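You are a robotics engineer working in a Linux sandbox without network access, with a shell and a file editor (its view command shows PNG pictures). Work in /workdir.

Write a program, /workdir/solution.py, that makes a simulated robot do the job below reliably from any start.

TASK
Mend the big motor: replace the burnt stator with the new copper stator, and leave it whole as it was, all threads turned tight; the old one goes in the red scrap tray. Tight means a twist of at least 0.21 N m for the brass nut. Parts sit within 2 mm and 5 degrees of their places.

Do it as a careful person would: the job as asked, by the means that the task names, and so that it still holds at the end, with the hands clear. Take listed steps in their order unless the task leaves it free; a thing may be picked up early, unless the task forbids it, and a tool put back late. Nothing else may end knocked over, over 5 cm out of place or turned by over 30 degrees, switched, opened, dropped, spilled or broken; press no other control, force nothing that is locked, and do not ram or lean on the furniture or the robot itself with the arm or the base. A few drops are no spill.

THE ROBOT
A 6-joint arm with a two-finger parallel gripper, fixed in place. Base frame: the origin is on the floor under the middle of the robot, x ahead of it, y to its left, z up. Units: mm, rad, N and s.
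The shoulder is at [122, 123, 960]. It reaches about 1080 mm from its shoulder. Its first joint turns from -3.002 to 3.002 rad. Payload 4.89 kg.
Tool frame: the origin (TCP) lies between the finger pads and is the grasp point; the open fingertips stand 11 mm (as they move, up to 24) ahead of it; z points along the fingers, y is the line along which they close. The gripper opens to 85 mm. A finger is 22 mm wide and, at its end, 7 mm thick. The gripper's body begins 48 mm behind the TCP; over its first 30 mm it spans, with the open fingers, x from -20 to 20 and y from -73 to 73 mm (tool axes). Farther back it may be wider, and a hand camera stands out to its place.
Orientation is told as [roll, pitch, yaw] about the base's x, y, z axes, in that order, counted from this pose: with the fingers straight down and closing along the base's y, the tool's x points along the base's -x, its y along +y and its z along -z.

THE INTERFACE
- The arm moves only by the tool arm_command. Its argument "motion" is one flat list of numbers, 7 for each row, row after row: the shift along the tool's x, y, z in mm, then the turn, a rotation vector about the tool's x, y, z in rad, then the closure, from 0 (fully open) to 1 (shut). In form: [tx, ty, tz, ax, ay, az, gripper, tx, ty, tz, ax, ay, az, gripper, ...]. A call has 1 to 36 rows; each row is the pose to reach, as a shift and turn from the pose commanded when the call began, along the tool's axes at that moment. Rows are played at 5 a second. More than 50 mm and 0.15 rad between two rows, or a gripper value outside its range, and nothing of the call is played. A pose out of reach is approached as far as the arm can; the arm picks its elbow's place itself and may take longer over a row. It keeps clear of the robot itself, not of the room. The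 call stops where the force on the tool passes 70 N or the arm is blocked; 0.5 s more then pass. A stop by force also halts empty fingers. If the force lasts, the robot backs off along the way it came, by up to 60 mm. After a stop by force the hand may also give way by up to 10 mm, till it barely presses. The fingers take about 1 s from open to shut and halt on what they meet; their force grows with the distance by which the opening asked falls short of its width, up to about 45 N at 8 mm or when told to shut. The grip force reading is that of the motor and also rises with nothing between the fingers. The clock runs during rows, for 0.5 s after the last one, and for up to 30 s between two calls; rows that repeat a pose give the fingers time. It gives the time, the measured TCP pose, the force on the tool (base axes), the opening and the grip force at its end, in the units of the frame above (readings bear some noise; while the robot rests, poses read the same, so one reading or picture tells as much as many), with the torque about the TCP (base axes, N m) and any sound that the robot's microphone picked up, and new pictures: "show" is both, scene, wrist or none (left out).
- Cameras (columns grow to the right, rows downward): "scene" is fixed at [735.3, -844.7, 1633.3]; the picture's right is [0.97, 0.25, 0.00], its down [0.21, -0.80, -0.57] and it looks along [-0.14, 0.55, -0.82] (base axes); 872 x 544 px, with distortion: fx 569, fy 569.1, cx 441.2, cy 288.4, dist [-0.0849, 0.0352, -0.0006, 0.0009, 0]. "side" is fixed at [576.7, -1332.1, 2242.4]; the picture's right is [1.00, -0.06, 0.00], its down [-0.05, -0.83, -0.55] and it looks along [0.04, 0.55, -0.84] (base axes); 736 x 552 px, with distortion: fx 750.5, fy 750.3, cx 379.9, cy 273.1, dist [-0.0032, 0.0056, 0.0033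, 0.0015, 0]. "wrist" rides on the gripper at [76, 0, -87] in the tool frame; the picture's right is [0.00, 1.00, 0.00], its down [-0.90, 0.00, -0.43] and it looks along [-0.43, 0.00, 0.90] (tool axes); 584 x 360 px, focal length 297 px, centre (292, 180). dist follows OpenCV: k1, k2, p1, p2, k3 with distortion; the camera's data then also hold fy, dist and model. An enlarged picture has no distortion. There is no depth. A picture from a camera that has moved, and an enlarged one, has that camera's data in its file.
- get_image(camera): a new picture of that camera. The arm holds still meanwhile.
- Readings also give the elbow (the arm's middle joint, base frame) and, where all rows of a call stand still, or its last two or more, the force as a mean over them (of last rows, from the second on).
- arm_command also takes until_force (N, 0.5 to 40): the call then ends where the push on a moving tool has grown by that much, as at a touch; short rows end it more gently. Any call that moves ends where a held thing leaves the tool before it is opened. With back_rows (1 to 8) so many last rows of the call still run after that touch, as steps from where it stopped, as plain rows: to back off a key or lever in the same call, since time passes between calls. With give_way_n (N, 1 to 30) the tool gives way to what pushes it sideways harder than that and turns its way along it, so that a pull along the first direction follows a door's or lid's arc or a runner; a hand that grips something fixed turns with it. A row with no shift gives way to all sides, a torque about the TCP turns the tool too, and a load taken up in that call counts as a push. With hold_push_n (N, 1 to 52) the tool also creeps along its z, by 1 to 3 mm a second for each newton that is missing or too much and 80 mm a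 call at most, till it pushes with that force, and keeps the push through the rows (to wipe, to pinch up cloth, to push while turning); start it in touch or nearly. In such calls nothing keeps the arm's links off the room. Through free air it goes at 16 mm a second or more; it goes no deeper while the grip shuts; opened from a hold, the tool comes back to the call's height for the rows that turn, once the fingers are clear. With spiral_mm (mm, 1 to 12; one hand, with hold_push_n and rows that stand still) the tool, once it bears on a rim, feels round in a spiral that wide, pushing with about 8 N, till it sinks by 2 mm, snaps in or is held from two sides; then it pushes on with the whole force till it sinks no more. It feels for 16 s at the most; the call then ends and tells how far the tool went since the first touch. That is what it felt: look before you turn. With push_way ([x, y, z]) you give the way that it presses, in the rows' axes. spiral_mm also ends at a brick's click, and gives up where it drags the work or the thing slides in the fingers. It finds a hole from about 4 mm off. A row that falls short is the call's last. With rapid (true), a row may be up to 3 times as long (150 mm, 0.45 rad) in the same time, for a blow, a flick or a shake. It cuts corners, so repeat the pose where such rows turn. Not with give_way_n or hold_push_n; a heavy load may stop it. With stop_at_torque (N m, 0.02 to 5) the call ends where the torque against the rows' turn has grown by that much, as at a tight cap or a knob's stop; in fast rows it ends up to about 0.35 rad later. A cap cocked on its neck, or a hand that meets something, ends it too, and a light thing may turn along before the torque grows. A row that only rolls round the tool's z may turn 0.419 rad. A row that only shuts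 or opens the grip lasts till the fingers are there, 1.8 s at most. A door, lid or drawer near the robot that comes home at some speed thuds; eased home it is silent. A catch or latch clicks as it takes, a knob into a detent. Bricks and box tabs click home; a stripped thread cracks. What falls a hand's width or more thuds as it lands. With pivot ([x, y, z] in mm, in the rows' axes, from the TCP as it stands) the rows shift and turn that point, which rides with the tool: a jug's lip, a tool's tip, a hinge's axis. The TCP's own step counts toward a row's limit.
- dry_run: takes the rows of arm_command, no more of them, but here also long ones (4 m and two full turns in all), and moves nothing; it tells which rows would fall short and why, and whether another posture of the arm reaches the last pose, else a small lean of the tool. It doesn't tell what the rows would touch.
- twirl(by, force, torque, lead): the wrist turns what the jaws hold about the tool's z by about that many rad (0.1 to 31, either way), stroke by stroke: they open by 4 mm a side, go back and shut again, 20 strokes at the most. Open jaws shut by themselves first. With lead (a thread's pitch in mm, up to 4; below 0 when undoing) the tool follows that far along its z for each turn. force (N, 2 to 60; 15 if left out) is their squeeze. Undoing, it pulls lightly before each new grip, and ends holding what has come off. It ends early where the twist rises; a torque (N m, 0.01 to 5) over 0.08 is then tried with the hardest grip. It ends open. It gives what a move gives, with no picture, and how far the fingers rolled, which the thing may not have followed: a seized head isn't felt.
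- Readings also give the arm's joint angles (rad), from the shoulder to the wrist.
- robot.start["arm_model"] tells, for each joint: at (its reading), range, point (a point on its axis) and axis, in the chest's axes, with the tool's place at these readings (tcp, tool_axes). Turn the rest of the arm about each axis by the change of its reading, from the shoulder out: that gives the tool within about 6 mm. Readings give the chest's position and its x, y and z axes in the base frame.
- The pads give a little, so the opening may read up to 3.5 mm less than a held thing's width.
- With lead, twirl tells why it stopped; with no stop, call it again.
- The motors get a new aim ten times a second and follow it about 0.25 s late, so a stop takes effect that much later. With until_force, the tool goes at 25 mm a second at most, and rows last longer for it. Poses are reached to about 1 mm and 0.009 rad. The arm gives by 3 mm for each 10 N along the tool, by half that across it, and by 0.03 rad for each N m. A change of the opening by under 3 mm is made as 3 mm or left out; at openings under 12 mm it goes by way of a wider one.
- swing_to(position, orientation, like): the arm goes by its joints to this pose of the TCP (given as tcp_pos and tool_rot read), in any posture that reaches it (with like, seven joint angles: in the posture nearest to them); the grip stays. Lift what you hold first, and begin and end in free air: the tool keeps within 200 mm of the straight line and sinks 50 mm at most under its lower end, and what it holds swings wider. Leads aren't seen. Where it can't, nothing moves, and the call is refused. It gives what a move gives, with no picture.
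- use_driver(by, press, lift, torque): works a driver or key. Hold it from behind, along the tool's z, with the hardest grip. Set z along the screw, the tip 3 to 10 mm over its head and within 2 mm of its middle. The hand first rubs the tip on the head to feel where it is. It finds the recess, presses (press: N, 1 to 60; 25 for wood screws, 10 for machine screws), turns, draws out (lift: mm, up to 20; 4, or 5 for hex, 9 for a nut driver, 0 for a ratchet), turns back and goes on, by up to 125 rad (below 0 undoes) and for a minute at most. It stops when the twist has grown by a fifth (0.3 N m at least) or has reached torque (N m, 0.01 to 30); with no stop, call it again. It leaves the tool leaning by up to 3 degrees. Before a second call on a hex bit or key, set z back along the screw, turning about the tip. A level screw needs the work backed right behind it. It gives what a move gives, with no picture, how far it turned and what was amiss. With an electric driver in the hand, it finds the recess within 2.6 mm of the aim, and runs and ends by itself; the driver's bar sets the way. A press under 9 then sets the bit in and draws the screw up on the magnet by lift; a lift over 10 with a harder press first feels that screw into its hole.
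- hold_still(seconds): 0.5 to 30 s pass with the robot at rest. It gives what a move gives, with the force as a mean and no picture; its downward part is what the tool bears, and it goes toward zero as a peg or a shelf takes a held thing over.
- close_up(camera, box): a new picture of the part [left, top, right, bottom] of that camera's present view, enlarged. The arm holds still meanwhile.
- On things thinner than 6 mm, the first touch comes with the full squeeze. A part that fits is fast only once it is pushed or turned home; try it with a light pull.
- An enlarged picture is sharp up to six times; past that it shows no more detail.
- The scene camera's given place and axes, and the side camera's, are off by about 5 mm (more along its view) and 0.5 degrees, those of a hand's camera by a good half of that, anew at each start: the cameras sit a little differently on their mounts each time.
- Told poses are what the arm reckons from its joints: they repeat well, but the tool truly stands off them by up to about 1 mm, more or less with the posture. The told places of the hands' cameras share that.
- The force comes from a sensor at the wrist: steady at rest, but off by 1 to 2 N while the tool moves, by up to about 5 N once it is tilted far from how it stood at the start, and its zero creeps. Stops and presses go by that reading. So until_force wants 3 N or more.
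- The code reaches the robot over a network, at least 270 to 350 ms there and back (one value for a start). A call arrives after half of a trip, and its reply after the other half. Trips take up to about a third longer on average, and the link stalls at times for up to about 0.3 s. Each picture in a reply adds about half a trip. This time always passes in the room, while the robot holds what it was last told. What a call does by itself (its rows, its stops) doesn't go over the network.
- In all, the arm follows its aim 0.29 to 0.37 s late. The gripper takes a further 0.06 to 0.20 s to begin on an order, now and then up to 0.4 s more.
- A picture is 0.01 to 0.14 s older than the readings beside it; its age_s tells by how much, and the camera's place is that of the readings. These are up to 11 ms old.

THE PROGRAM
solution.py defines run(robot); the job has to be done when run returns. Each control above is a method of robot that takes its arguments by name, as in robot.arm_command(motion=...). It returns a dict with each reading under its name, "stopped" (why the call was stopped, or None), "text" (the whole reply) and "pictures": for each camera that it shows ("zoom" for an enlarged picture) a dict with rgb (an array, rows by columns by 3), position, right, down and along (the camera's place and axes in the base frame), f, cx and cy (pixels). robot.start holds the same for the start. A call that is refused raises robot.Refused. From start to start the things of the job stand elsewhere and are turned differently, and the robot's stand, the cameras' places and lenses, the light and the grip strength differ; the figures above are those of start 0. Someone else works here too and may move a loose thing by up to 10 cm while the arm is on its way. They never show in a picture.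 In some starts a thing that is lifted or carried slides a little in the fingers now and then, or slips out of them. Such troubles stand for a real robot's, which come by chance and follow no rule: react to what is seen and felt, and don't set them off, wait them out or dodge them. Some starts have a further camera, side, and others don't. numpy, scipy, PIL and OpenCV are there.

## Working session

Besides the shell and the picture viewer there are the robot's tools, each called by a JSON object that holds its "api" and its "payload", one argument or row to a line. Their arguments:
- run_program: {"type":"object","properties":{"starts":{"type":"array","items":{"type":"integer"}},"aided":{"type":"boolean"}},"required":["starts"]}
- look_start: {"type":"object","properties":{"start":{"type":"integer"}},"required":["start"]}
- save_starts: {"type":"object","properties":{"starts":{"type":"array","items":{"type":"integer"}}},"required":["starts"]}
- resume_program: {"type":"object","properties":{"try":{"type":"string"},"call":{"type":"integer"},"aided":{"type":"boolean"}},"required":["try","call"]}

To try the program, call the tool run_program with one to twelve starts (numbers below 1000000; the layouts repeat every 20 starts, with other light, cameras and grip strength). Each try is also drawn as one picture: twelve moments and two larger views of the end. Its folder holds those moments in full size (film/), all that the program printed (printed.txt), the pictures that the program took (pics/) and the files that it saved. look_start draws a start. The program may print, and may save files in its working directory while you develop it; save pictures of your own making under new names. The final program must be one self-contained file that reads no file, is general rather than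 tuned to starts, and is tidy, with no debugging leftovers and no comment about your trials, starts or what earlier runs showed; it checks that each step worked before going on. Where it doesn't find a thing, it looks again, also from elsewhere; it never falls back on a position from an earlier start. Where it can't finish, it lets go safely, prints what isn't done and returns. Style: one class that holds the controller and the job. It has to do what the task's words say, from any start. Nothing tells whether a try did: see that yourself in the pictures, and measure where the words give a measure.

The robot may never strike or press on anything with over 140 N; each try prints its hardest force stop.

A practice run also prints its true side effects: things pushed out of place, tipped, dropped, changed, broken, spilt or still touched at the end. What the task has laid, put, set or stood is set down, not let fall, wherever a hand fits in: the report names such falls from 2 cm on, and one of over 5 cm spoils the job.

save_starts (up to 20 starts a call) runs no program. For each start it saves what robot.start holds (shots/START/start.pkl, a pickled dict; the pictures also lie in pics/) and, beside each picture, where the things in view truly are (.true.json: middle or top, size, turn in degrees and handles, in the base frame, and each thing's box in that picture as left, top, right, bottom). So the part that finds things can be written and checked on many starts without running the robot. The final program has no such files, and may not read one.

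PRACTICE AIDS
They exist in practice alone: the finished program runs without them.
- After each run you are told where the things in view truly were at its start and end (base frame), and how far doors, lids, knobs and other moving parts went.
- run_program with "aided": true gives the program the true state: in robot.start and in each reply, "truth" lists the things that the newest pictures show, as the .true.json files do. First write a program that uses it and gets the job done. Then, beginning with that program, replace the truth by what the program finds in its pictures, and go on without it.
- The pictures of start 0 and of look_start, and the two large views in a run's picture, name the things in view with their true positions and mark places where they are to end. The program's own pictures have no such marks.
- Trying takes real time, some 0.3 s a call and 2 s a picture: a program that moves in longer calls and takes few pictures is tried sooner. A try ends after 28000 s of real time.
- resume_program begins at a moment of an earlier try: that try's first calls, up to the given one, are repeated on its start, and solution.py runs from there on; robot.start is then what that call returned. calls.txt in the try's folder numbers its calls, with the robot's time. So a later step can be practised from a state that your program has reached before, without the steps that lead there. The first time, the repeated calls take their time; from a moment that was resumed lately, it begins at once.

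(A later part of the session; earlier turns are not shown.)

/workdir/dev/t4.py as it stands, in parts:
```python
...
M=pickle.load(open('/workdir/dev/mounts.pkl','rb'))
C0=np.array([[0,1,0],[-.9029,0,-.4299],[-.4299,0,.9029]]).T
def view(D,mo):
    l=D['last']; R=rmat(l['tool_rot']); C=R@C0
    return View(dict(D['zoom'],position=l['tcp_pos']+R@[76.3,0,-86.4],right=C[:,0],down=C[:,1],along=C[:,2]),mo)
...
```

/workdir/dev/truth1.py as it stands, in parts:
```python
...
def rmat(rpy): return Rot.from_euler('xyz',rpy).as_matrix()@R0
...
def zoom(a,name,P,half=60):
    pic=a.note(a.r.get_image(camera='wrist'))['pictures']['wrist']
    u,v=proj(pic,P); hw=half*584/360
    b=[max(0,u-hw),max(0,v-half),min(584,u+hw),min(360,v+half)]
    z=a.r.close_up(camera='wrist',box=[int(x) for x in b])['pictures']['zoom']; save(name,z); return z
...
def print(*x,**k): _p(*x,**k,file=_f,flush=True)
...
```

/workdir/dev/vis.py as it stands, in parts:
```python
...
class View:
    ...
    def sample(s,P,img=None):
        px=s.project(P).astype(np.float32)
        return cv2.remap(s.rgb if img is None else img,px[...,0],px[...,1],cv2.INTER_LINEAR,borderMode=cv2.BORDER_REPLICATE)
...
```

```bash
cd /workdir; cat dev/vis.py; cat dev/t1.py; cat dev/t4.py; cat dev/t5.py; cat dev/dm.py; cat dev/mont.py; cat dev/anom.py
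```

```text
import numpy as np, cv2
from scipy.optimize import least_squares
from scipy.signal import fftconvolve
from scipy.spatial.transform import Rotation
UP=np.array([0.,0.,1.])
def unit(v): return np.asarray(v,float)/np.linalg.norm(v)
def turn(v): return Rotation.from_rotvec(v).as_matrix()
def across(axis):
    a=unit(np.cross(axis,[0,1,0] if abs(axis[1])<0.9 else [1,0,0])); return a,np.cross(axis,a)
class View:
    def __init__(s,pic,mount=np.zeros(6)):
        s.pic=pic; s.rgb=pic['rgb']
        told=np.array([pic['right'],pic['down'],pic['along']],float).T
        s.origin=np.asarray(pic['position'],float)+told@mount[:3]
        s.axes=told@turn(mount[3:])
        s.f=np.array([pic['f'],pic.get('fy',pic['f'])]); s.c=np.array([pic['cx'],pic['cy']])+OFF
        s.dist=pic.get('dist')
    def project(s,P):
        q=(np.asarray(P,float)-s.origin)@s.axes
        xy=q[...,:2]/np.maximum(q[...,2:],1.0)
        if s.dist is not None:
            r2=np.minimum((xy**2).sum(-1,keepdims=True),1.5)
            xy=xy*(1+s.dist[0]*r2+s.dist[1]*r2**2)
        return xy*s.f+s.c
    def hit(s,px,point,normal=UP):
        xy=(np.asarray(px,float)-s.c)/s.f
        d=np.concatenate([xy,np.ones_like(xy[...,:1])],-1)@s.axes.T
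        return s.origin+d*(((point-s.origin)@normal)/(d@normal))[...,None]
    def sample(s,P,img=None):
        px=s.project(P).astype(np.float32)
        return cv2.remap(s.rgb if img is None else img,px[...,0],px[...,1],cv2.INTER_LINEAR,borderMode=cv2.BORDER_REPLICATE)
OFF=-0.5
def plane(centre,axis,half,step):
    a,b=across(axis); t=np.arange(-half,half+step/2,step)
    return centre+t[None,:,None]*a+t[:,None,None]*b
def seek_rings(view,radii,centre,axis,reach,step=0.25):
    pad=max(radii)+1.5
    grid=plane(centre,axis,reach+pad,step)
    img=cv2.GaussianBlur(np.sqrt(view.sample(grid).astype(np.float32)),(0,0),1.0)
    g=cv2.Sobel(img,-1,1,0)+1j*cv2.Sobel(img,-1,0,1)
    e=(g*g).sum(-1); e=e/(np.abs(e)+6.0)
    n=int(pad/step); t=np.arange(-n,n+1)*step; z=t[None]+1j*t[:,None]
    k=0
    for r in radii:
        band=np.exp(-0.5*((np.abs(z)-r)/0.25)**2); k=k+band/band.sum()
    k=k*np.exp(-2j*np.angle(z))/len(radii)
    sc=fftconvolve(e,k,mode='valid').real
    i,j=np.unravel_index(sc.argmax(),sc.shape)
    return grid[i+n,j+n],sc.max()
def fit_rings(view,rings,centre,axis,free,windows=(0.9,0.5,0.35,0.35),dbg=None):
    """free: 2 (in its plane), 3 (also height), 5 (also lean)"""
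    img=cv2.GaussianBlur(view.rgb.astype(np.float32),(0,0),0.8)
    ang=np.linspace(0,2*np.pi,90,endpoint=False)
    for w in windows:
        a,b=across(axis); out=np.cos(ang)[:,None]*a+np.sin(ang)[:,None]*b
        v=view.origin-centre; facing=out@unit(v-axis*(v@axis))
        t=np.linspace(-w,w,21); px=[];rad=[];hs=[];tot=0;ids=[]
        for q,(r,h,lo,hi) in enumerate(rings):
            o=out[(facing>=lo)&(facing<=hi)]; tot+=len(o)
            line=centre+axis*h+o[:,None]*(r+t)[None,:,None]
            e=np.linalg.norm(np.gradient(view.sample(line,img),t,axis=1),axis=2)
            k=e.argmax(1); ok=(k>0)&(k<len(t)-1)&(e.max(1)>25)
            e=e[ok];k=k[ok];i=np.arange(len(k))
            l,m,u=e[i,k-1],e[i,k],e[i,k+1]
            tt=t[k]+(t[1]-t[0])*0.5*(l-u)/np.minimum(l-2*m+u,-1e-6)
            px.append(view.project(centre+axis*h+o[ok]*(r+tt)[:,None])); rad+=[r]*len(k); hs+=[h]*len(k); ids+=[q]*len(k)
        px=np.concatenate(px);rad=np.array(rad);hs=np.array(hs)
        if len(px)<20: return centre,axis,0.0
        def pose(x):
            x=np.r_[x,np.zeros(5-len(x))]
            return centre+x[0]*a+x[1]*b+x[2]*axis,unit(axis+0.05*(x[3]*a+x[4]*b))
        def res(x):
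            c,n=pose(x); mid=c+hs[:,None]*n
            return np.linalg.norm(view.hit(px,mid,n)-mid,axis=1)-rad
        f=least_squares(res,np.zeros(free),loss='cauchy',f_scale=w/5)
        centre,axis=pose(f.x)
    if dbg is not None: dbg.update(px=px,res=f.fun,ids=np.array(ids))
    return centre,axis,(np.abs(f.fun)<0.12).sum()/tot
import sys,glob,pickle; sys.path.insert(0,'/workdir/dev')
from t4 import *
mounts={}
for d in sorted(glob.glob('/workdir/runs/01[235]_*')):
    obs=[]
    for f in sorted(glob.glob(d+'/d_*_cal.pkl')):
        D=pickle.load(open(f,'rb')); v=view(D,np.zeros(6)); m=np.r_[D['truth']['brass nut']['centre'][:2],825.5]
        c,sc=seek_rings(v,(4.3,14),m,UP,10)
        c,ax,q=fit_rings(v,RN['brass nut'],c,UP,3,(0.9,0.6,0.4,0.35))
        obs.append((D,v.axes.T@(c-v.origin),q))
    def res(x):
        r=[]
        for D,p,q in obs:
            v=view(D,x[:6]*[1,1,1,.01,.01,.01]); e=v.origin+v.axes@p-np.r_[x[6:],825.5]; u=unit(v.axes@p)
            r.append((e-0.8*u*(e@u))/0.1)
        return np.r_[np.concatenate(r),x[:3]/3,x[3:6]/0.5]
    f=least_squares(res,np.r_[np.zeros(6),m[:2]],loss='soft_l1')
    x=f.x; dep=[]
    for D,p,q in obs:
        v=view(D,x[:6]*[1,1,1,.01,.01,.01]); dep.append((v.origin+v.axes@p-np.r_[x[6:],825.5])@unit(v.axes@p))
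    print(d[-7:],'q %.2f'%min(o[2] for o in obs),x[:6],'xy',f.x[6:]-m[:2],'depth',np.array(dep))
    mounts[d]=(f.x[:6]*[1,1,1,.01,.01,.01],f.x[6:],0)
pickle.dump(mounts,open('/workdir/dev/mounts.pkl','wb'))
import sys,glob,pickle,time; sys.path.insert(0,'/workdir/dev')
from vis import *
from base import rmat
np.set_printoptions(precision=2,suppress=True,linewidth=170)
M=pickle.load(open('/workdir/dev/mounts.pkl','rb'))
C0=np.array([[0,1,0],[-.9029,0,-.4299],[-.4299,0,.9029]]).T
def view(D,mo):
    l=D['last']; R=rmat(l['tool_rot']); C=R@C0
    return View(dict(D['zoom'],position=l['tcp_pos']+R@[76.3,0,-86.4],right=C[:,0],down=C[:,1],along=C[:,2]),mo)
RN={'brass nut':[(4.3,0,-1,1),(14,0,0.3,1),(14.05,0,-1,-0.92)],'large motor bell':[(4.3,0,-1,1),(8.15,0,-1,1),(23,0,-1,-0.85)],'copper stator':[(6.25,0,-1,1),(9.6,0,-1,1)],'burnt stator':[(6.25,0,-1,1),(9.6,0,-1,1)]}
H={'brass nut':15,'large motor bell':31,'copper stator':22,'burnt stator':22}
if __name__=='__main__':
  for n,ih,ia,held in [('brass nut',43,44,(45,46,47)),('large motor bell',35,36,(37,38,39)),('copper stator',27,28,(29,30,31)),('burnt stator',25,None,(22,23,24))]:
    rad=[];errs=[];qs=[];scs=[]
    for d,(mo,xy,w) in M.items():
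        if 'start1' in d and d.endswith('1') and '012' in d or d.endswith('t2') or d.endswith('t10'): continue
        L=lambda i: pickle.load(open(glob.glob(d+f'/d_{i:02d}*')[0],'rb'))
        D=L(ih); v=view(D,mo); rings=RN[n]; rr=[r[0] for r in rings[:2]]
        z=740+H[n]+(4 if ia is None else 0)
        c,sc=seek_rings(v,rr,np.r_[D['truth'][n]['centre'][:2],z],UP,10); dbg={}
        c,ax,q=fit_rings(v,rings,c,UP,2,dbg=dbg)
        rad.append([np.median(dbg['res'][dbg['ids']==k]) for k in range(len(rings))])
        if ia is None: l=L(21)['last']; c=np.r_[xy,801]
        else: l=L(ia)['last']
        rel=rmat(l['tool_rot']).T@(c-l['tcp_pos'])
        for i in held:
            D=L(i); v=view(D,mo); l=D['last']; R=rmat(l['tool_rot'])
            c,sc=seek_rings(v,rr,l['tcp_pos']+R@rel,UP,6)
            c,ax,q=fit_rings(v,rings,c,UP,3,(0.9,0.6)); c,ax,q=fit_rings(v,rings,c,ax,5,(0.5,0.35,0.35))
            errs.append(np.r_[R.T@(c-l['tcp_pos'])-rel,np.degrees((R.T@ax)[:2])]); qs.append(q); scs.append(sc)
    errs=np.array(errs)
    print(n,'radius err',np.mean(rad,0),np.std(rad,0),'\n  inhand mean',errs.mean(0),'std',errs.std(0),'max',np.abs(errs).max(0),'q',np.min(qs).round(2),np.mean(qs).round(2),'sc',np.min(scs).round(2))
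    print('  within-start std',errs.reshape(-1,3,5).std(1).mean(0))
import sys,glob,pickle; sys.path.insert(0,'/workdir/dev')
from t4 import *
def fview(D,mo):
    l=D['last']; R=rmat(l['tool_rot']); C=R@C0
    return View(dict(D['full'],position=l['tcp_pos']+R@[76.3,0,-86.4],right=C[:,0],down=C[:,1],along=C[:,2]),mo)
U=np.array([1,-1,0])/2**.5; V=np.array([1,1,0])/2**.5
ims=[]
for d,(mo,xy,w) in M.items():
    D=pickle.load(open(d+'/d_01_over1.pkl','rb')); v=fview(D,mo)
    u=np.arange(-280,340,2.); t=np.arange(200,-300,-2.)
    P=np.r_[xy,740]+u[None,:,None]*U+t[:,None,None]*V
    im=v.sample(P)[:,:,::-1].copy(); cv2.putText(im,d[-7:],(2,12),0,0.45,(0,255,255),1); ims.append(im)
cv2.imwrite('/workdir/dev/m.png',np.vstack([np.hstack(ims[k:k+4]) for k in range(0,16,4)]))
import cv2,numpy as np,glob,sys,pickle,os
# dm.py which cols W pattern...
which=sys.argv[1]; cols=int(sys.argv[2]); W=int(sys.argv[3]); H=W*360//584; ims=[]
for n in sys.argv[4:]:
    for f in sorted(glob.glob('/workdir/runs/'+n)):
        d=pickle.load(open(f,'rb')); p=d[which] or d['full']
        im=cv2.resize(p['rgb'][:,:,::-1],(W,H),interpolation=cv2.INTER_AREA)
        cv2.putText(im,f.split('runs/')[1][4:-4].replace('start','').replace('/d_',' '),(4,12),0,0.4,(0,255,255),1); ims.append(im)
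while len(ims)%cols: ims.append(np.zeros_like(ims[0]))
cv2.imwrite('/workdir/dev/m.png',np.vstack([np.hstack(ims[k:k+cols]) for k in range(0,len(ims),cols)]))
import cv2,numpy as np,glob,sys,os
# usage: mont.py rundir cols name...
d=sys.argv[1]
if d=='last': d=sorted(glob.glob('/workdir/runs/*'))[-1]
cols=int(sys.argv[2]); ims=[]
W=int(os.environ.get('W',584)); H=int(os.environ.get('H',W*360//584))
for n in sys.argv[3:]:
    for f in sorted(glob.glob(f'{d}/{n}.png')):
        im=cv2.imread(f); s=min(W/im.shape[1],H/im.shape[0]); im=cv2.resize(im,None,fx=s,fy=s,interpolation=cv2.INTER_AREA if s<1 else cv2.INTER_CUBIC)
        o=np.zeros((H,W,3),np.uint8); o[:im.shape[0],:im.shape[1]]=im[:H,:W]
        cv2.putText(o,os.path.basename(f)[:-4],(4,14),0,0.5,(0,255,255),1); ims.append(o)
while len(ims)%cols: ims.append(np.zeros_like(ims[0]))
cv2.imwrite('/workdir/dev/m.png',np.vstack([np.hstack(ims[k:k+cols]) for k in range(0,len(ims),cols)]))
import sys,glob,re,numpy as np
for d in sorted(glob.glob('/workdir/runs/'+sys.argv[1]+'*')):
    print('==',d[-12:]); prev={}; prel=None
    for l in open(d+'/log.txt'):
        m=re.match(r'(\d+) (\w+) (\w+) +\[(.*?)\] tilt (\d+) rel \[(.*?)\] w ([\d.]+) gf ([\d.]+)',l)
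        if not m:
            if 'STOP' in l or 'LOST' in l or 'sound' in l or "'name'" in l: print('   ',l.strip()[:230])
            continue
        t,tag,n,p,tilt,rel,w,gf=m.groups(); p=np.array(eval(p)); rel=np.array(rel.split(),float)
        f=False
        if tag in('far','hover','around') and n in prev and np.linalg.norm(prev[n]-p)>2.5: f=True
        if tag in('lift','carried','low','over','in') and prel is not None and np.linalg.norm(prel-rel)>2.2: f=True
        if int(tilt)>2: f=True
        if f: print('   ',l.strip(),'was',prev.get(n),prel)
        prev[n]=p; prel=rel
        if tag=='put' or tag=='on': prel=None
```

View /workdir/start0/pics/000_scene.png

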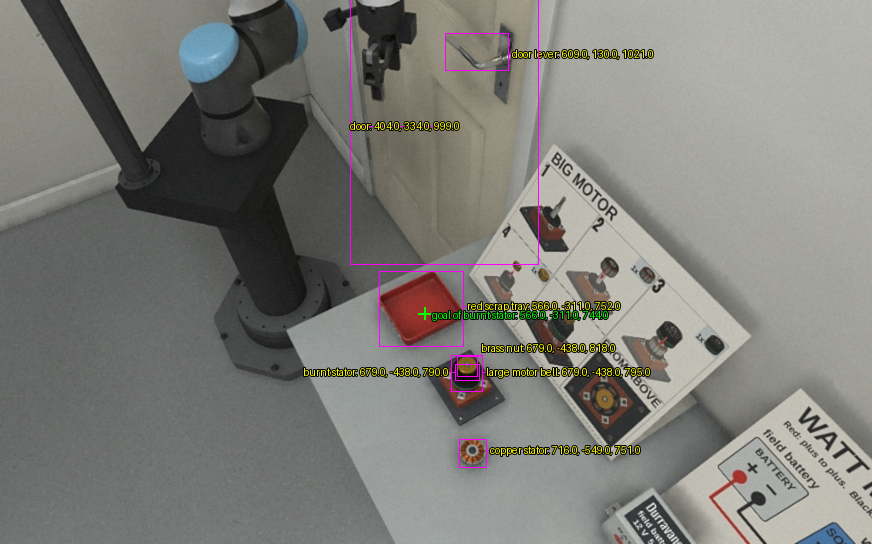

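```bash
cd /workdir; python3 dev/t5.py; ls shots/0 shots/0/pics; cat shots/0/pics/*scene.true.json | head -c 3500
```

```text
shots/0:
pics
start.pkl

shots/0/pics:
000_scene.json
000_scene.png
000_scene.true.json
000_side.json
000_side.png
000_side.true.json
000_wrist.json
000_wrist.png
000_wrist.true.json
{"time_s": 0.0, "things": [{"name": "copper stator", "centre": [716.0, -549.0, 751.0], "size": [41.0, 41.0, 22.0], "yaw": -61.0, "tilt": 0, "foot_top_z": [740.0, 762.0], "box": [459, 439, 486, 467]}, {"name": "large motor bell", "centre": [679.0, -438.0, 795.0], "size": [50.0, 50.0, 31.0], "yaw": -45.0, "tilt": 0, "foot_top_z": [779.0, 811.0], "box": [451, 355, 482, 391]}, {"name": "brass nut", "centre": [679.0, -438.0, 818.0], "size": [30.0, 30.0, 15.0], "yaw": -45.0, "tilt": 0, "foot_top_z": [811.0, 826.0], "box": [457, 356, 477, 376]}, {"name": "burnt stator", "centre": [679.0, -438.0, 790.0], "size": [41.0, 41.0, 22.0], "yaw": -45.0, "tilt": 0, "foot_top_z": [779.0, 801.0], "box": [455, 364, 479, 380]}, {"name": "red scrap tray", "top": [566.0, -311.0, 744.0], "size": [100.0, 110.0], "yaw": -45.0}, {"name": "door lever", "centre": [609.0, 130.0, 1021.0], "handles": [[532.0, 96.0, 1022.0]], "moves": "turns", "axis": [-0.71, -0.71, 0.0], "pivot": [622.0, 88.0, 1020.0], "now": -0.0, "shut_open": [0.0, 40.0], "box": [445, 33, 508, 70]}, {"name": "door", "centre": [404.0, 334.0, 999.0], "handles": [[540.0, 85.0, 978.0]], "moves": "turns", "axis": [0.0, 0.0, -1.0], "pivot": [110.0, 594.0, 1000.0], "now": 0.0, "shut_open": [0.0, 100.0], "box": [350, -9, 538, 264]}, {"name": "red scrap tray", "centre": [566.0, -311.0, 752.0], "size": [110.0, 120.0, 25.0], "yaw": -45.0, "tilt": 0, "foot_top_z": [740.0, 765.0], "box": [379, 271, 463, 346]}]}
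```

View /workdir/dev/m.png

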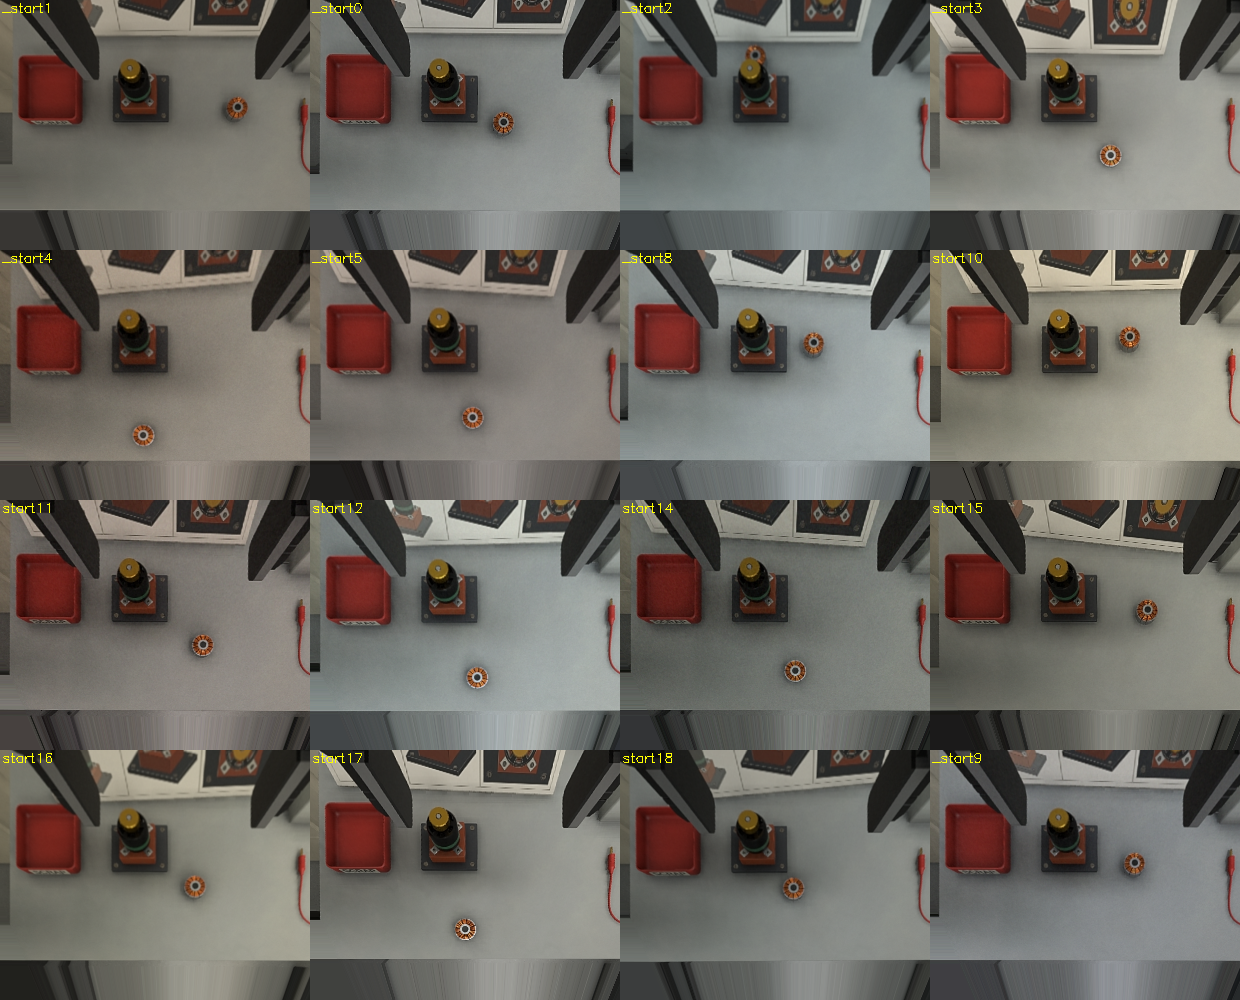

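```bash
cd /workdir; cat > dev/t6.py <<'E'
import pickle,cv2,numpy as np
ims=[]
for k in range(20):
    s=pickle.load(open(f'/workdir/shots/{k}/start.pkl','rb'))
    p=s['pictures']['scene']; im=cv2.resize(p['rgb'][:,:,::-1],(436,272),interpolation=cv2.INTER_AREA).copy()
    cv2.putText(im,str(k),(4,14),0,0.5,(0,255,255),1); ims.append(im)
    if k<2: print({a:(b if a!='rgb' else b.shape) for a,b in p.items()})
cv2.imwrite('/workdir/dev/m1.png',np.vstack([np.hstack(ims[k:k+4]) for k in range(0,20,4)]))
E
python3 dev/t6.py
```

```text
{'position': array([ 735.3, -844.7, 1633.3]), 'right': array([0.9682, 0.2503, 0.    ]), 'down': array([ 0.2058, -0.7961, -0.5691]), 'along': array([-0.1425,  0.5509, -0.8223]), 'f': 569.0, 'cx': 441.2, 'cy': 288.4, 'fy': 569.1, 'dist': array([-0.0849,  0.0352, -0.0006,  0.0009,  0.    ]), 'model': 'radial', 'age_s': 0.116, 'rgb': (544, 872, 3)}
{'position': array([ 667.6, -961.4, 1556.5]), 'right': array([0.9991, 0.0419, 0.    ]), 'down': array([ 0.0337, -0.8051, -0.5921]), 'along': array([-0.0248,  0.5916, -0.8059]), 'f': 698.9, 'cx': 441.2, 'cy': 288.4, 'fy': 699.0, 'dist': array([-0.0849,  0.0352, -0.0006,  0.0009,  0.    ]), 'model': 'radial', 'age_s': 0.081, 'rgb': (544, 872, 3)}
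```

View /workdir/dev/m1.png

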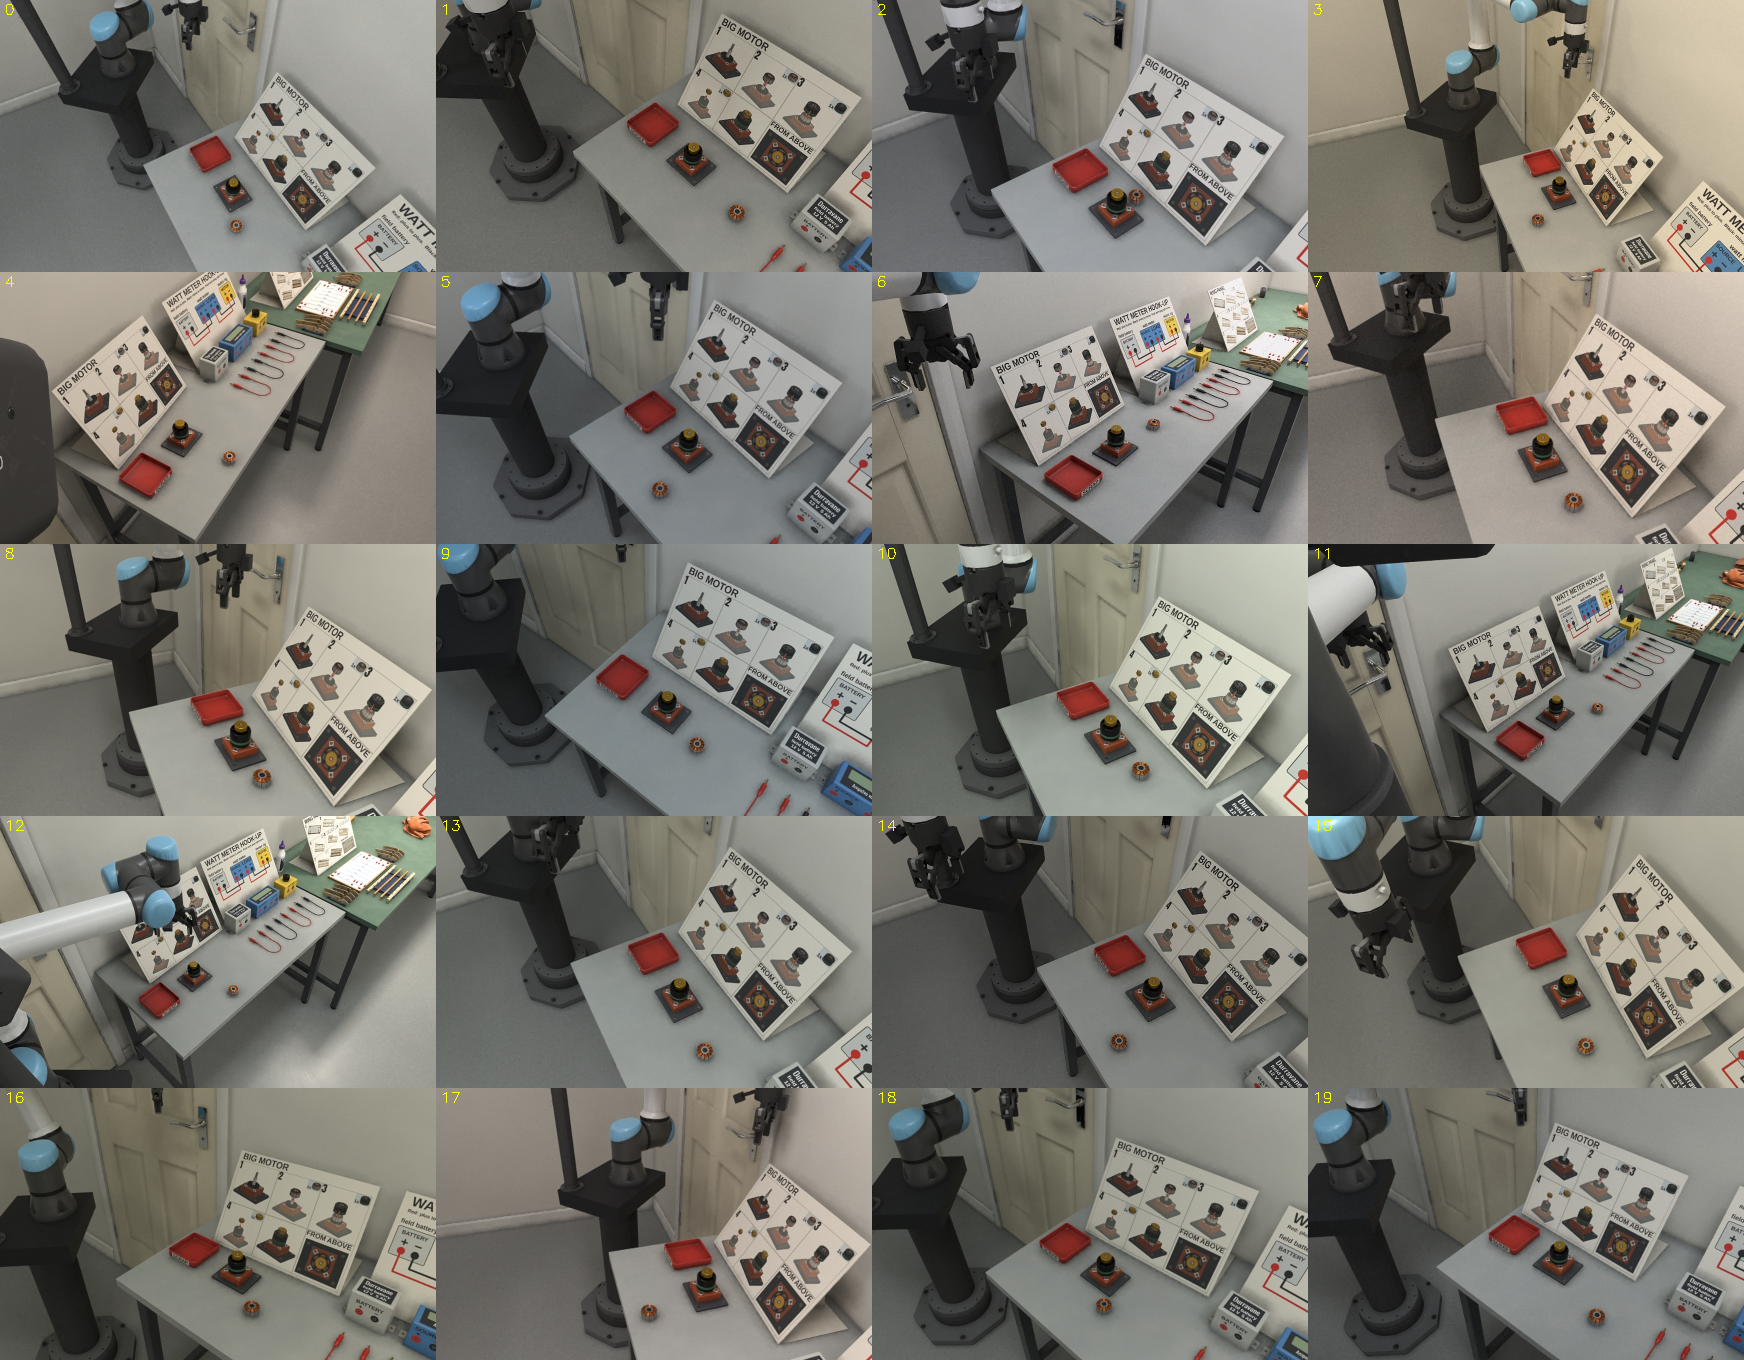

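```bash
cd /workdir; cat > dev/t7.py <<'E'
import sys,glob,pickle,json; sys.path.insert(0,'/workdir/dev')
from t4 import *
def bal(rgb):
    im=cv2.GaussianBlur(rgb.astype(np.float32),(0,0),0.7); px=im.reshape(-1,3)[::7]
    px=px[(px.min(1)>0.65*px.max(1))]; px=px[px.sum(1)>np.percentile(px.sum(1),40)]
    return im/np.median(px,0)
def fview(D,mo):
    l=D['last']; R=rmat(l['tool_rot']); C=R@C0
    return View(dict(D['full'],position=l['tcp_pos']+R@[76.3,0,-86.4],right=C[:,0],down=C[:,1],along=C[:,2]),mo)
ang=np.linspace(0,6.28,40); ring=np.c_[np.cos(ang),np.sin(ang),0*ang]
st={}
def add(k,v,hsv,c,rs):
    P=np.array([np.array(c)+ring*r for r in rs]); s=v.sample(P,hsv).reshape(-1,3); s[:,0]=(s[:,0]+180)%360-180
    st.setdefault(k,[]).append(np.percentile(s,[25,50,75],axis=0))
for d,(mo,xy,w) in M.items():
    for f,items in [('01',[('nutM','brass nut',7.5,(8,10,12)),('cop','copper stator',11,(12,14,16)),('tray','red scrap tray',-8,(10,25,35)),('block','brass nut',-48,(30,)),('plate','brass nut',-72,(46,))]),('42',[('nut','brass nut',7.5,(8,10,12))]),('34',[('bell','large motor bell',15.5,(12,16,20))]),('25',[('burnt','burnt stator',11,(12,14,16))])]:
        fs=glob.glob(d+f'/d_{f}*')
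        if not fs: continue
        D=pickle.load(open(fs[0],'rb')); v=fview(D,mo); hsv=cv2.cvtColor(bal(v.rgb),cv2.COLOR_RGB2HSV)
        for k,n,dz,rs in items: add(k,v,hsv,np.array(D['truth'][n]['centre'])+[0,0,dz],rs)
for k,a in st.items():
    a=np.array(a); print(k,'q25',np.median(a[:,0],0),'med',np.median(a[:,1],0),'q75',np.median(a[:,2],0),'| med range',a[:,1].min(0),a[:,1].max(0))
s=pickle.load(open('/workdir/shots/0/start.pkl','rb')); print(s.keys()); print(s['arm_model'])
for k in range(20):
    s=pickle.load(open(f'/workdir/shots/{k}/start.pkl','rb')); print(k,s['tcp_pos'],s['joint angles'],s['arm_model']['joints'][0]['point'] if 'joints' in s['arm_model'] else '',list(s['pictures']))
E
python3 dev/t7.py
```

```text
nutM q25 [40.31  0.76  0.82] med [40.62  0.78  0.82] q75 [40.88  0.79  0.83] | med range [40.11  0.76  0.79] [41.14  0.79  0.91]
cop q25 [20.45  0.63  0.76] med [21.48  0.7   0.87] q75 [22.56  0.74  0.97] | med range [20.62  0.63  0.74] [24.    0.73  0.97]
tray q25 [3.4  0.72 0.76] med [3.72 0.73 0.81] q75 [3.94 0.73 0.83] | med range [3.29 0.72 0.75] [4.03 0.75 0.89]
block q25 [14.69  0.18  0.37] med [15.99  0.62  0.54] q75 [38.86  0.68  0.65] | med range [15.46  0.51  0.48] [19.53  0.65  0.63]
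plate q25 [-118.81    0.05    0.23] med [-74.41   0.06   0.28] q75 [29.24  0.17  0.34] | med range [-114.33    0.05    0.25] [-7.9   0.07  0.32]
burnt q25 [15.55  0.24  0.12] med [18.96  0.29  0.15] q75 [23.15  0.36  0.2 ] | med range [15.94  0.22  0.13] [21.9   0.35  0.19]
nut q25 [40.51  0.76  0.96] med [40.71  0.77  0.99] q75 [40.98  0.78  1.03] | med range [-152.36    0.02    0.92] [41.63  0.78  1.05]
bell q25 [17.33  0.03  0.16] med [45.07  0.05  0.19] q75 [63.85  0.07  0.21] | med range [-109.64    0.03    0.17] [62.84  0.12  0.75]
dict_keys(['stopped', 'text', 'clock', 'tcp_pos', 'tool_rot', 'contact_force', 'wrist_torque', 'gripper_width', 'grasp_force', 'joint angles', 'elbow', 'chest position', 'chest axes', 'pictures', 'arm_model'])
{'at': [-0.46565, -0.30683, 0.0, 2.12668, 1.82073, 1.57202, -0.46792], 'range': [[-2.96706, 2.96706], [-1.65806, 1.95477], [0.0, 0.0], [0.03491, 2.86234], [-1.15192, 4.76475], [-2.96706, 2.96706], [-3.05433, 3.05433]], 'point': [[60.0, 0.0, 0.0], [122.0, 123.3, 0.0], [122.0, 123.3, 0.0], [-51.6, 63.9, 405.1], [287.9, -106.7, 308.5], [344.9, 6.8, 308.5], [434.3, -38.2, 208.6]], 'axis': [[0.0, 0.0, 1.0], [0.449, 0.8936, 0.0], [0.0, 0.0, 0.0], [0.449, 0.8936, 0.0], [-0.449, -0.8936, 0.0], [-0.8936, 0.449, -0.0008], [0.0002, -0.0014, -1.0]], 'slides': [False, False, False, False, False, False, False], 'tcp': [434.3, -38.4, 66.6], 'tool_axes': [[-1.0, -0.0023, -0.0002], [-0.0023, 1.0, -0.0014], [0.0002, -0.0014, -1.0]]}
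0 [434.2, -38.3, 1026.8] [-0.466, -0.307, 0.0, 2.128, 1.82, 1.573, -0.468]  ['scene', 'wrist', 'side']
1 [355.5, -430.1, 1075.4] [-1.229, 0.042, 0.0, 1.7, 1.744, 1.571, -1.229]  ['scene', 'wrist', 'side']
2 [315.9, -460.7, 1031.2] [-1.321, 0.079, 0.0, 1.778, 1.859, 1.571, -1.319]  ['scene', 'wrist', 'side']
3 [560.7, -5.7, 1066.8] [-0.283, -0.005, 0.0, 1.772, 1.766, 1.571, -0.281]  ['scene', 'wrist', 'side']
4 [469.6, 63.3, 1054.7] [-0.176, -0.218, 0.0, 1.99, 1.773, 1.569, -0.178]  ['scene', 'wrist', 'side']
5 [596.4, -237.9, 1115.6] [-0.648, 0.188, 0.0, 1.433, 1.621, 1.571, -0.648]  ['scene', 'wrist', 'side']
6 [556.0, -71.6, 1088.1] [-0.414, -0.012, 0.0, 1.724, 1.71, 1.571, -0.414]  ['scene', 'wrist', 'side']
7 [470.2, -363.4, 1073.1] [-0.972, 0.106, 0.0, 1.637, 1.744, 1.571, -0.97]  ['scene', 'wrist', 'side']
8 [511.1, -201.7, 1015.4] [-0.695, 0.012, 0.0, 1.89, 1.901, 1.571, -0.696]  ['scene', 'wrist', 'side']
9 [521.2, -105.4, 1042.6] [-0.511, -0.059, 0.0, 1.888, 1.829, 1.571, -0.511]  ['scene', 'wrist', 'side']
10 [390.0, -431.7, 1031.0] [-1.168, 0.119, 0.0, 1.735, 1.852, 1.571, -1.168]  ['scene', 'wrist', 'side']
11 [466.7, 85.0, 1114.8] [-0.122, -0.234, 0.0, 1.847, 1.614, 1.573, -0.122]  ['scene', 'wrist', 'side']
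12 [461.3, -364.4, 1093.1] [-0.986, 0.086, 0.0, 1.609, 1.695, 1.571, -0.986]  ['scene', 'wrist', 'side']
13 [478.0, -399.7, 1114.0] [-0.998, 0.169, 0.0, 1.459, 1.627, 1.569, -0.998]  ['scene', 'wrist', 'side']
14 [216.4, -499.5, 1087.4] [-1.527, 0.04, 0.0, 1.672, 1.714, 1.571, -1.525]  ['scene', 'wrist', 'side']
15 [333.1, -526.6, 1026.2] [-1.319, 0.237, 0.0, 1.604, 1.841, 1.571, -1.319]  ['scene', 'wrist', 'side']
16 [437.1, 132.7, 1101.0] [-0.003, -0.272, 0.0, 1.911, 1.637, 1.571, -0.003]  ['scene', 'wrist', 'side']
17 [576.4, -58.7, 1078.1] [-0.375, 0.037, 0.0, 1.698, 1.735, 1.571, -0.374]  ['scene', 'wrist', 'side']
18 [428.2, -131.4, 1063.6] [-0.693, -0.286, 0.0, 2.016, 1.73, 1.569, -0.693]  ['scene', 'wrist', 'side']
19 [630.8, -129.8, 1062.4] [-0.454, 0.201, 0.0, 1.555, 1.756, 1.571, -0.456]  ['scene', 'wrist', 'side']
```

```bash
cd /workdir; cat > dev/top.py <<'E'
"""Mend the big motor: swap its burnt stator for the copper one.

The nut and the bell come off and are parked on the bench, the burnt stator goes into the
scrap tray, and the motor is built up again round the copper stator. Every part is a ring,
so each is measured by fitting circles to its top face: on the bench, in the fingers and on
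the shaft. Units are mm, rad, N and N m, in the robot's base frame.
"""
from itertools import product
from types import SimpleNamespace

import cv2
import numpy as np
from scipy.optimize import least_squares
from scipy.signal import fftconvolve
from scipy.spatial.transform import Rotation

UP = np.array([0.0, 0.0, 1.0])

# Colours as ranges of hue (degrees), saturation and brightness (1 is the bench's grey).
BRASS = ((32, 52), (0.5, 1), (0.4, 9))
COPPER = ((16, 32), (0.45, 1), (0.6, 9))
RUST = ((10, 26), (0.4, 1), (0.25, 9))
RED = ((-10, 10), (0.5, 1), (0.3, 9))
DARK = ((-180, 180), (0, 1), (0, 0.45))

# The motor and its place. Heights are above the bench.
USUAL_BENCH = 740.0
SHAFT_TOP = 85.5
THREAD_START = 93.0  # top of the nut before its thread takes
PITCH = 1.25
MOTOR_COLOURS = ((BRASS, 85, 6, 12), (DARK, 55, 12, 24), (RUST, 30, 26, 34), (DARK, 6, 42, 50))
TRAY_FLOOR, TRAY_RIM, TRAY_HALF = 4.0, 25.0, 58.0
CARD_LEAN = 0.45

# A ring is its radius and the span of it that shows: 1 faces the camera, -1 faces away.
ALL_ROUND = (-1, 1)
NUT_RINGS = ((4.33, ALL_ROUND), (13.95, (0.3, 1)), (13.97, (-1, -0.92)))
BELL_RINGS = ((4.33, ALL_ROUND), (8.1, ALL_ROUND), (22.97, (-1, -0.85)))
STATOR_RINGS = ((6.23, ALL_ROUND), (9.57, ALL_ROUND))


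def unit(vector):
    return np.asarray(vector, float) / np.linalg.norm(vector)


def turn(rotvec):
    return Rotation.from_rotvec(rotvec).as_matrix()


def wrap(angle):
    return (angle + np.pi) % (2 * np.pi) - np.pi


def at_height(point, z):
    return np.array([point[0], point[1], z])


def apart(a, b):
    """The distance between two points as seen from above."""
    return np.hypot(a[0] - b[0], a[1] - b[1])


def tilt_of(axis):
    return np.arccos(min(axis[2], 1.0))


def across(axis):
    """Two unit vectors square to the axis and to each other."""
    first = unit(np.cross([0, 1, 0] if abs(axis[1]) < 0.9 else [1, 0, 0], axis))
    return first, np.cross(axis, first)


def circle(axis, count):
    first, second = across(axis)
    angles = np.arange(count)[:, None] * 2 * np.pi / count
    return np.cos(angles) * first + np.sin(angles) * second


def square_grid(centre, axis, half, step):
    first, second = across(axis)
    steps = np.arange(-round(half / step), round(half / step) + 1) * step
    return centre + steps[None, :, None] * first + steps[:, None, None] * second


def make_view(picture):
    axes = np.column_stack([picture[name] for name in ("right", "down", "along")])
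    return SimpleNamespace(
        rgb=picture["rgb"].astype(np.float32), origin=np.array(picture["position"], float),
        axes=axes, focal=np.array([picture["f"], picture.get("fy", picture["f"])]),
        middle=np.array([picture["cx"], picture["cy"]]) - 0.5,
        dist=picture.get("dist", (0, 0)))


def project(view, points):
    local = (points - view.origin) @ view.axes
    flat = local[..., :2] / np.maximum(local[..., 2:], 1.0)
    spread = np.minimum((flat ** 2).sum(-1, keepdims=True), 1.5)
    return flat * (1 + view.dist[0] * spread + view.dist[1] * spread ** 2) * view.focal + view.middle


def slide(view, points, anchor, normal=UP):
    """Points moved along their lines of sight onto the plane through the anchor."""
    rays = points - view.origin
    return view.origin + rays * (((anchor - view.origin) @ normal) / (rays @ normal))[..., None]


def sample(view, image, points):
    """The image's values where the points show; zero outside the picture."""
    pixels = project(view, points).astype(np.float32)
    return cv2.remap(image, pixels[..., 0], pixels[..., 1], cv2.INTER_LINEAR)


def tinted(view, colour):
    """A mask of the pixels that have this colour, with the light's cast taken out."""
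    image = cv2.GaussianBlur(view.rgb, (0, 0), 0.7)
    greys = image[image.min(2) >= 0.65 * image.max(2)]
    greys = greys[greys.sum(1) >= np.percentile(greys.sum(1), 40)]
    hsv = cv2.cvtColor(image / np.maximum(np.median(greys, 0), 1), cv2.COLOR_RGB2HSV)
    hsv[..., 0] = (hsv[..., 0] + 180) % 360 - 180
    low, high = np.transpose(colour)
    return ((hsv >= low) & (hsv <= high)).all(2).astype(np.float32)


def edges(image):
    """Each pixel's edge as a complex number of size 0 to 1, at twice the edge's angle."""
    image = cv2.GaussianBlur(np.sqrt(image), (0, 0), 1.0)
    slope = cv2.Sobel(image, -1, 1, 0) + 1j * cv2.Sobel(image, -1, 0, 1)
    doubled = (slope ** 2).sum(-1)
    return doubled / (np.abs(doubled) + 6.0)


def band_share(mask, inner, outer, step):
    """For each cell, the share of the mask in a band round it."""
    radii = np.linalg.norm(square_grid(np.zeros(3), UP, outer, step), axis=2)
    band = (radii >= inner) & (radii <= outer)
    return np.maximum(fftconvolve(mask, band / band.sum(), mode="same"), 0)


def best_places(grid, score, least, spacing, count):
    places, score = [], score.copy()
    while len(places) < count and score.max() > least:
        places.append(grid[np.unravel_index(score.argmax(), score.shape)])
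        score[np.linalg.norm(grid - places[-1], axis=2) < spacing] = 0
    return places


def seek_rings(view, rings, centre, axis, reach, step=0.25):
    """Where in this plane the picture's edges best run along the first two rings."""
    radii = [radius for radius, _ in rings[:2]]
    rim = round((max(radii) + 1.5) / step)
    grid = square_grid(centre, axis, reach + rim * step, step)
    steps = np.arange(-rim, rim + 1) * step
    offsets = steps[None] + 1j * steps[:, None]
    bands = [np.exp(-0.5 * ((np.abs(offsets) - radius) / step) ** 2) for radius in radii]
    pattern = sum(band / band.sum() for band in bands) * np.exp(-2j * np.angle(offsets)) / 2
    score = fftconvolve(edges(sample(view, view.rgb, grid)), pattern, mode="valid").real
    row, column = np.unravel_index(score.argmax(), score.shape)
    return score.max(), grid[row + rim, column + rim], axis


def ring_edges(view, image, rings, centre, axis, window):
    """The strongest edges near the rings: points, their rings' radii and how many were sought."""
    outward = circle(axis, 90)
    sight = view.origin - centre
    facing = outward @ unit(sight - axis * (sight @ axis))
    spans = [outward[(facing >= low) & (facing <= high)] for _, (low, high) in rings]
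    radii = np.repeat([radius for radius, _ in rings], [len(span) for span in spans])
    outward = np.concatenate(spans)
    offsets = np.linspace(-window, window, 21)
    lines = sample(view, image, centre + outward[:, None] * (radii[:, None] + offsets)[..., None])
    slope = np.linalg.norm(np.gradient(lines, offsets, axis=1), axis=2)
    peak = slope.argmax(1)
    found = np.flatnonzero((peak > 0) & (peak < 20) & (slope.max(1) > 12))
    before, top, after = (slope[found, peak[found] + shift] for shift in (-1, 0, 1))
    between = 0.5 * (before - after) / np.minimum(before - 2 * top + after, -1e-6)
    measured = radii[found] + offsets[peak[found]] + between * window / 10
    return centre + outward[found] * measured[:, None], radii[found], len(radii)


def fit_rings(view, rings, centre, axis, may_tilt):
    """Refine a top face's centre and axis; the quality is the share of its rings that is seen."""
    image = cv2.GaussianBlur(view.rgb, (0, 0), 0.8)
    for window, unknowns in ((0.9, 3), (0.6, 3), (0.5, 5), (0.35, 5), (0.35, 5)):
        points, radii, sought = ring_edges(view, image, rings, centre, axis, window)
        if len(points) < 20:
            return 0.0, centre, axis

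        def pose(x):
            return centre + x[:3], (unit(axis + 0.05 * x[3:] @ across(axis)) if len(x) > 3 else axis)

        def misfit(x):
            middle, normal = pose(x)
            return np.linalg.norm(slide(view, points, middle, normal) - middle, axis=1) - radii

        fit = least_squares(misfit, np.zeros(unknowns if may_tilt else 3), loss="cauchy",
                            f_scale=window / 5, max_nfev=20)
        centre, axis = pose(fit.x)
    return (np.abs(fit.fun) < 0.12).sum() / sought, centre, axis


def find_face(view, rings, centre, axis, reach, may_tilt=True):
    """The centre and axis of a top face near the guess, or None; tries ever wider."""
    leaning = [unit(axis + lean * side) for lean in (0.25, 0.55) for side in circle(axis, 8)]
    rounds = [([0], [axis]), (range(-6, 7), [axis])] + may_tilt * [((-4, -2, 0, 2, 4), leaning)]
    best = (0.0, centre, axis)
    for depths, normals in rounds:
        guesses = [seek_rings(view, rings, centre + 0.015 * depth * (centre - view.origin), normal, reach)
                   for depth, normal in product(depths, normals)]
        for _, middle, normal in sorted(guesses, key=lambda guess: -guess[0])[:4]:
            best = max(best, fit_rings(view, rings, middle, normal, may_tilt), key=lambda fit: fit[0])
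            if best[0] > 0.8:
                return best[1:]
        if best[0] > 0.62:
            return best[1:]
    return None


def motor_guesses(view, bench):
    """Where the nut's top may be: places with the motor's stack of colours."""
    grid = square_grid(at_height([0, 0], bench), UP, 1100, 3)
    score = 1.0
    for colour, height, inner, outer in MOTOR_COLOURS:
        mask = sample(view, tinted(view, colour), grid + height * UP)
        score = score * band_share(mask, inner, outer, 3)
    return best_places(grid + SHAFT_TOP * UP, score, 0.002, 40, 4)


def plate_angle(view, foot):
    """The direction of the motor's square edges, to within a quarter turn."""
    doubled = edges(sample(view, view.rgb, square_grid(foot + 15 * UP, UP, 80, 1.0)))
    return np.angle((doubled ** 2 * np.abs(doubled) ** 2).sum()) / 4


def busiest_side(view, foot, angle):
    """Of the plate's four sides, the one toward the printed instruction card."""
    grid = square_grid(foot, UP, 330, 2.0)
    busy = np.abs(edges(sample(view, view.rgb, grid)))
    sides = [turn((angle + quarter * np.pi / 2) * UP)[:, 0] for quarter in range(4)]
    return max(sides, key=lambda side: busy[np.linalg.norm(grid - foot - 220 * side, axis=2) < 105].mean())


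def card_foot(view, foot, back):
    """The line where the pale card stands on the bench: a point on it and its inward normal."""
    grey = cv2.GaussianBlur(np.log(view.rgb.mean(2) + 5), (0, 0), 0.8)
    offsets, lines = np.arange(60.0, 220.0), []
    for angle in np.arange(-0.25, 0.26, 0.01):
        normal = turn(angle * UP) @ back
        points = (foot + offsets[:, None, None] * normal
                  + np.arange(-150, 200, 3)[None, :, None] * np.cross(normal, UP))
        values = sample(view, grey, points)
        rise = np.clip(values[4:] - values[:-4], -0.12, 0.12).mean(1)
        first = np.argmax(rise >= 0.8 * rise.max())
        lines.append((rise.max(), foot + offsets[first + 3] * normal, normal))
    return max(lines, key=lambda line: line[0])[1:]


def tray_middle(view, near):
    """The middle of the red tray's foot, or None. It shows red at its foot and at its rim."""
    grid = square_grid(near, UP, 330, 2.0)
    red, inside = tinted(view, RED), 1
    for height in (0, TRAY_RIM):
        mask = cv2.morphologyEx((sample(view, red, grid + height * UP) > 0.5).astype(np.uint8),
                                cv2.MORPH_OPEN, np.ones((5, 5)))
        outlines = cv2.findContours(mask, cv2.RETR_EXTERNAL, cv2.CHAIN_APPROX_SIMPLE)[0]
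        if not outlines:
            return None
        hull = cv2.convexHull(max(outlines, key=cv2.contourArea))
        inside = inside & cv2.fillConvexPoly(np.zeros_like(mask), hull, 1)
    if inside.sum() * 4 < TRAY_HALF ** 2:
        return None
    (column, row), _, _ = cv2.minAreaRect(cv2.findNonZero(inside))
    return grid[round(row), round(column)]
E
cat > dev/u1.py <<'E'
import sys,glob,pickle,json,time; sys.path.insert(0,'/workdir/dev')
from top import *
np.set_printoptions(precision=1,suppress=True,linewidth=170)
for k in range(20):
    s=pickle.load(open(f'/workdir/shots/{k}/start.pkl','rb'))
    T={t['name']:t for t in json.load(open(f'/workdir/shots/{k}/pics/000_scene.true.json'))['things'] if 'centre' in t}
    m=np.array(T['brass nut']['centre']); out=''
    for cam in ('scene','side'):
        if cam not in s['pictures']: continue
        v=make_view(s['pictures'][cam]); t0=time.time(); g=motor_guesses(v,740)
        foot=at_height(g[0],740) if g else at_height(m,740); a=plate_angle(v,foot); b=busiest_side(v,foot,a); tr=tray_middle(v,foot)
        out+=f" | {cam} {[int(apart(x,m)) for x in g]} back {np.degrees(np.arctan2(b[1],b[0])):.0f} tray {None if tr is None else int(apart(tr,T['red scrap tray']['centre']))}"
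    print(k,out,'%.1fs'%(time.time()-t0))
E
python3 dev/u1.py
```

```text
0  | scene [7, 188, 215] back 44 tray 10 | side [2, 194, 224] back 45 tray 7 0.6s
1  | scene [10, 191, 213] back 46 tray 16 | side [0, 190, 195] back 39 tray 42 0.6s
2  | scene [17, 171, 173] back 45 tray 9 | side [5, 181, 185] back 41 tray 6 0.6s
3  | scene [17, 147, 169] back 41 tray 11 | side [13, 156, 116] back 134 tray 2 0.5s
4  | scene [14, 171, 169] back 137 tray 6 | side [16, 169, 203] back 43 tray 12 0.6s
5  | scene [9, 196, 188] back 45 tray 20 | side [9, 180, 185] back 43 tray 3 0.5s
6  | scene [15, 225, 228] back 139 tray 26 | side [6, 201, 205, 213] back 42 tray 9 0.5s
7  | scene [12, 167, 189] back 42 tray 26 | side [3, 169, 201] back 44 tray 11 0.5s
8  | scene [12, 188, 199] back 38 tray 5 | side [3, 190, 182] back 138 tray 6 0.5s
9  | scene [15, 182, 225] back 46 tray 11 | side [2, 202, 224] back 136 tray 3 0.5s
10  | scene [5, 186, 203] back 40 tray 10 | side [9, 188, 219] back 39 tray 10 0.5sTraceback (most recent call last):
  File "/workdir/dev/u1.py", line 12, in <module>
    out+=f" | {cam} {[int(apart(x,m)) for x in g]} back {np.degrees(np.arctan2(b[1],b[0])):.0f} tray {None if tr is None else int(apart(tr,T['red scrap tray']['centre']))}"
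                                                                                                                                           ~^^^^^^^^^^^^^^^^^^
KeyError: 'red scrap tray'
```

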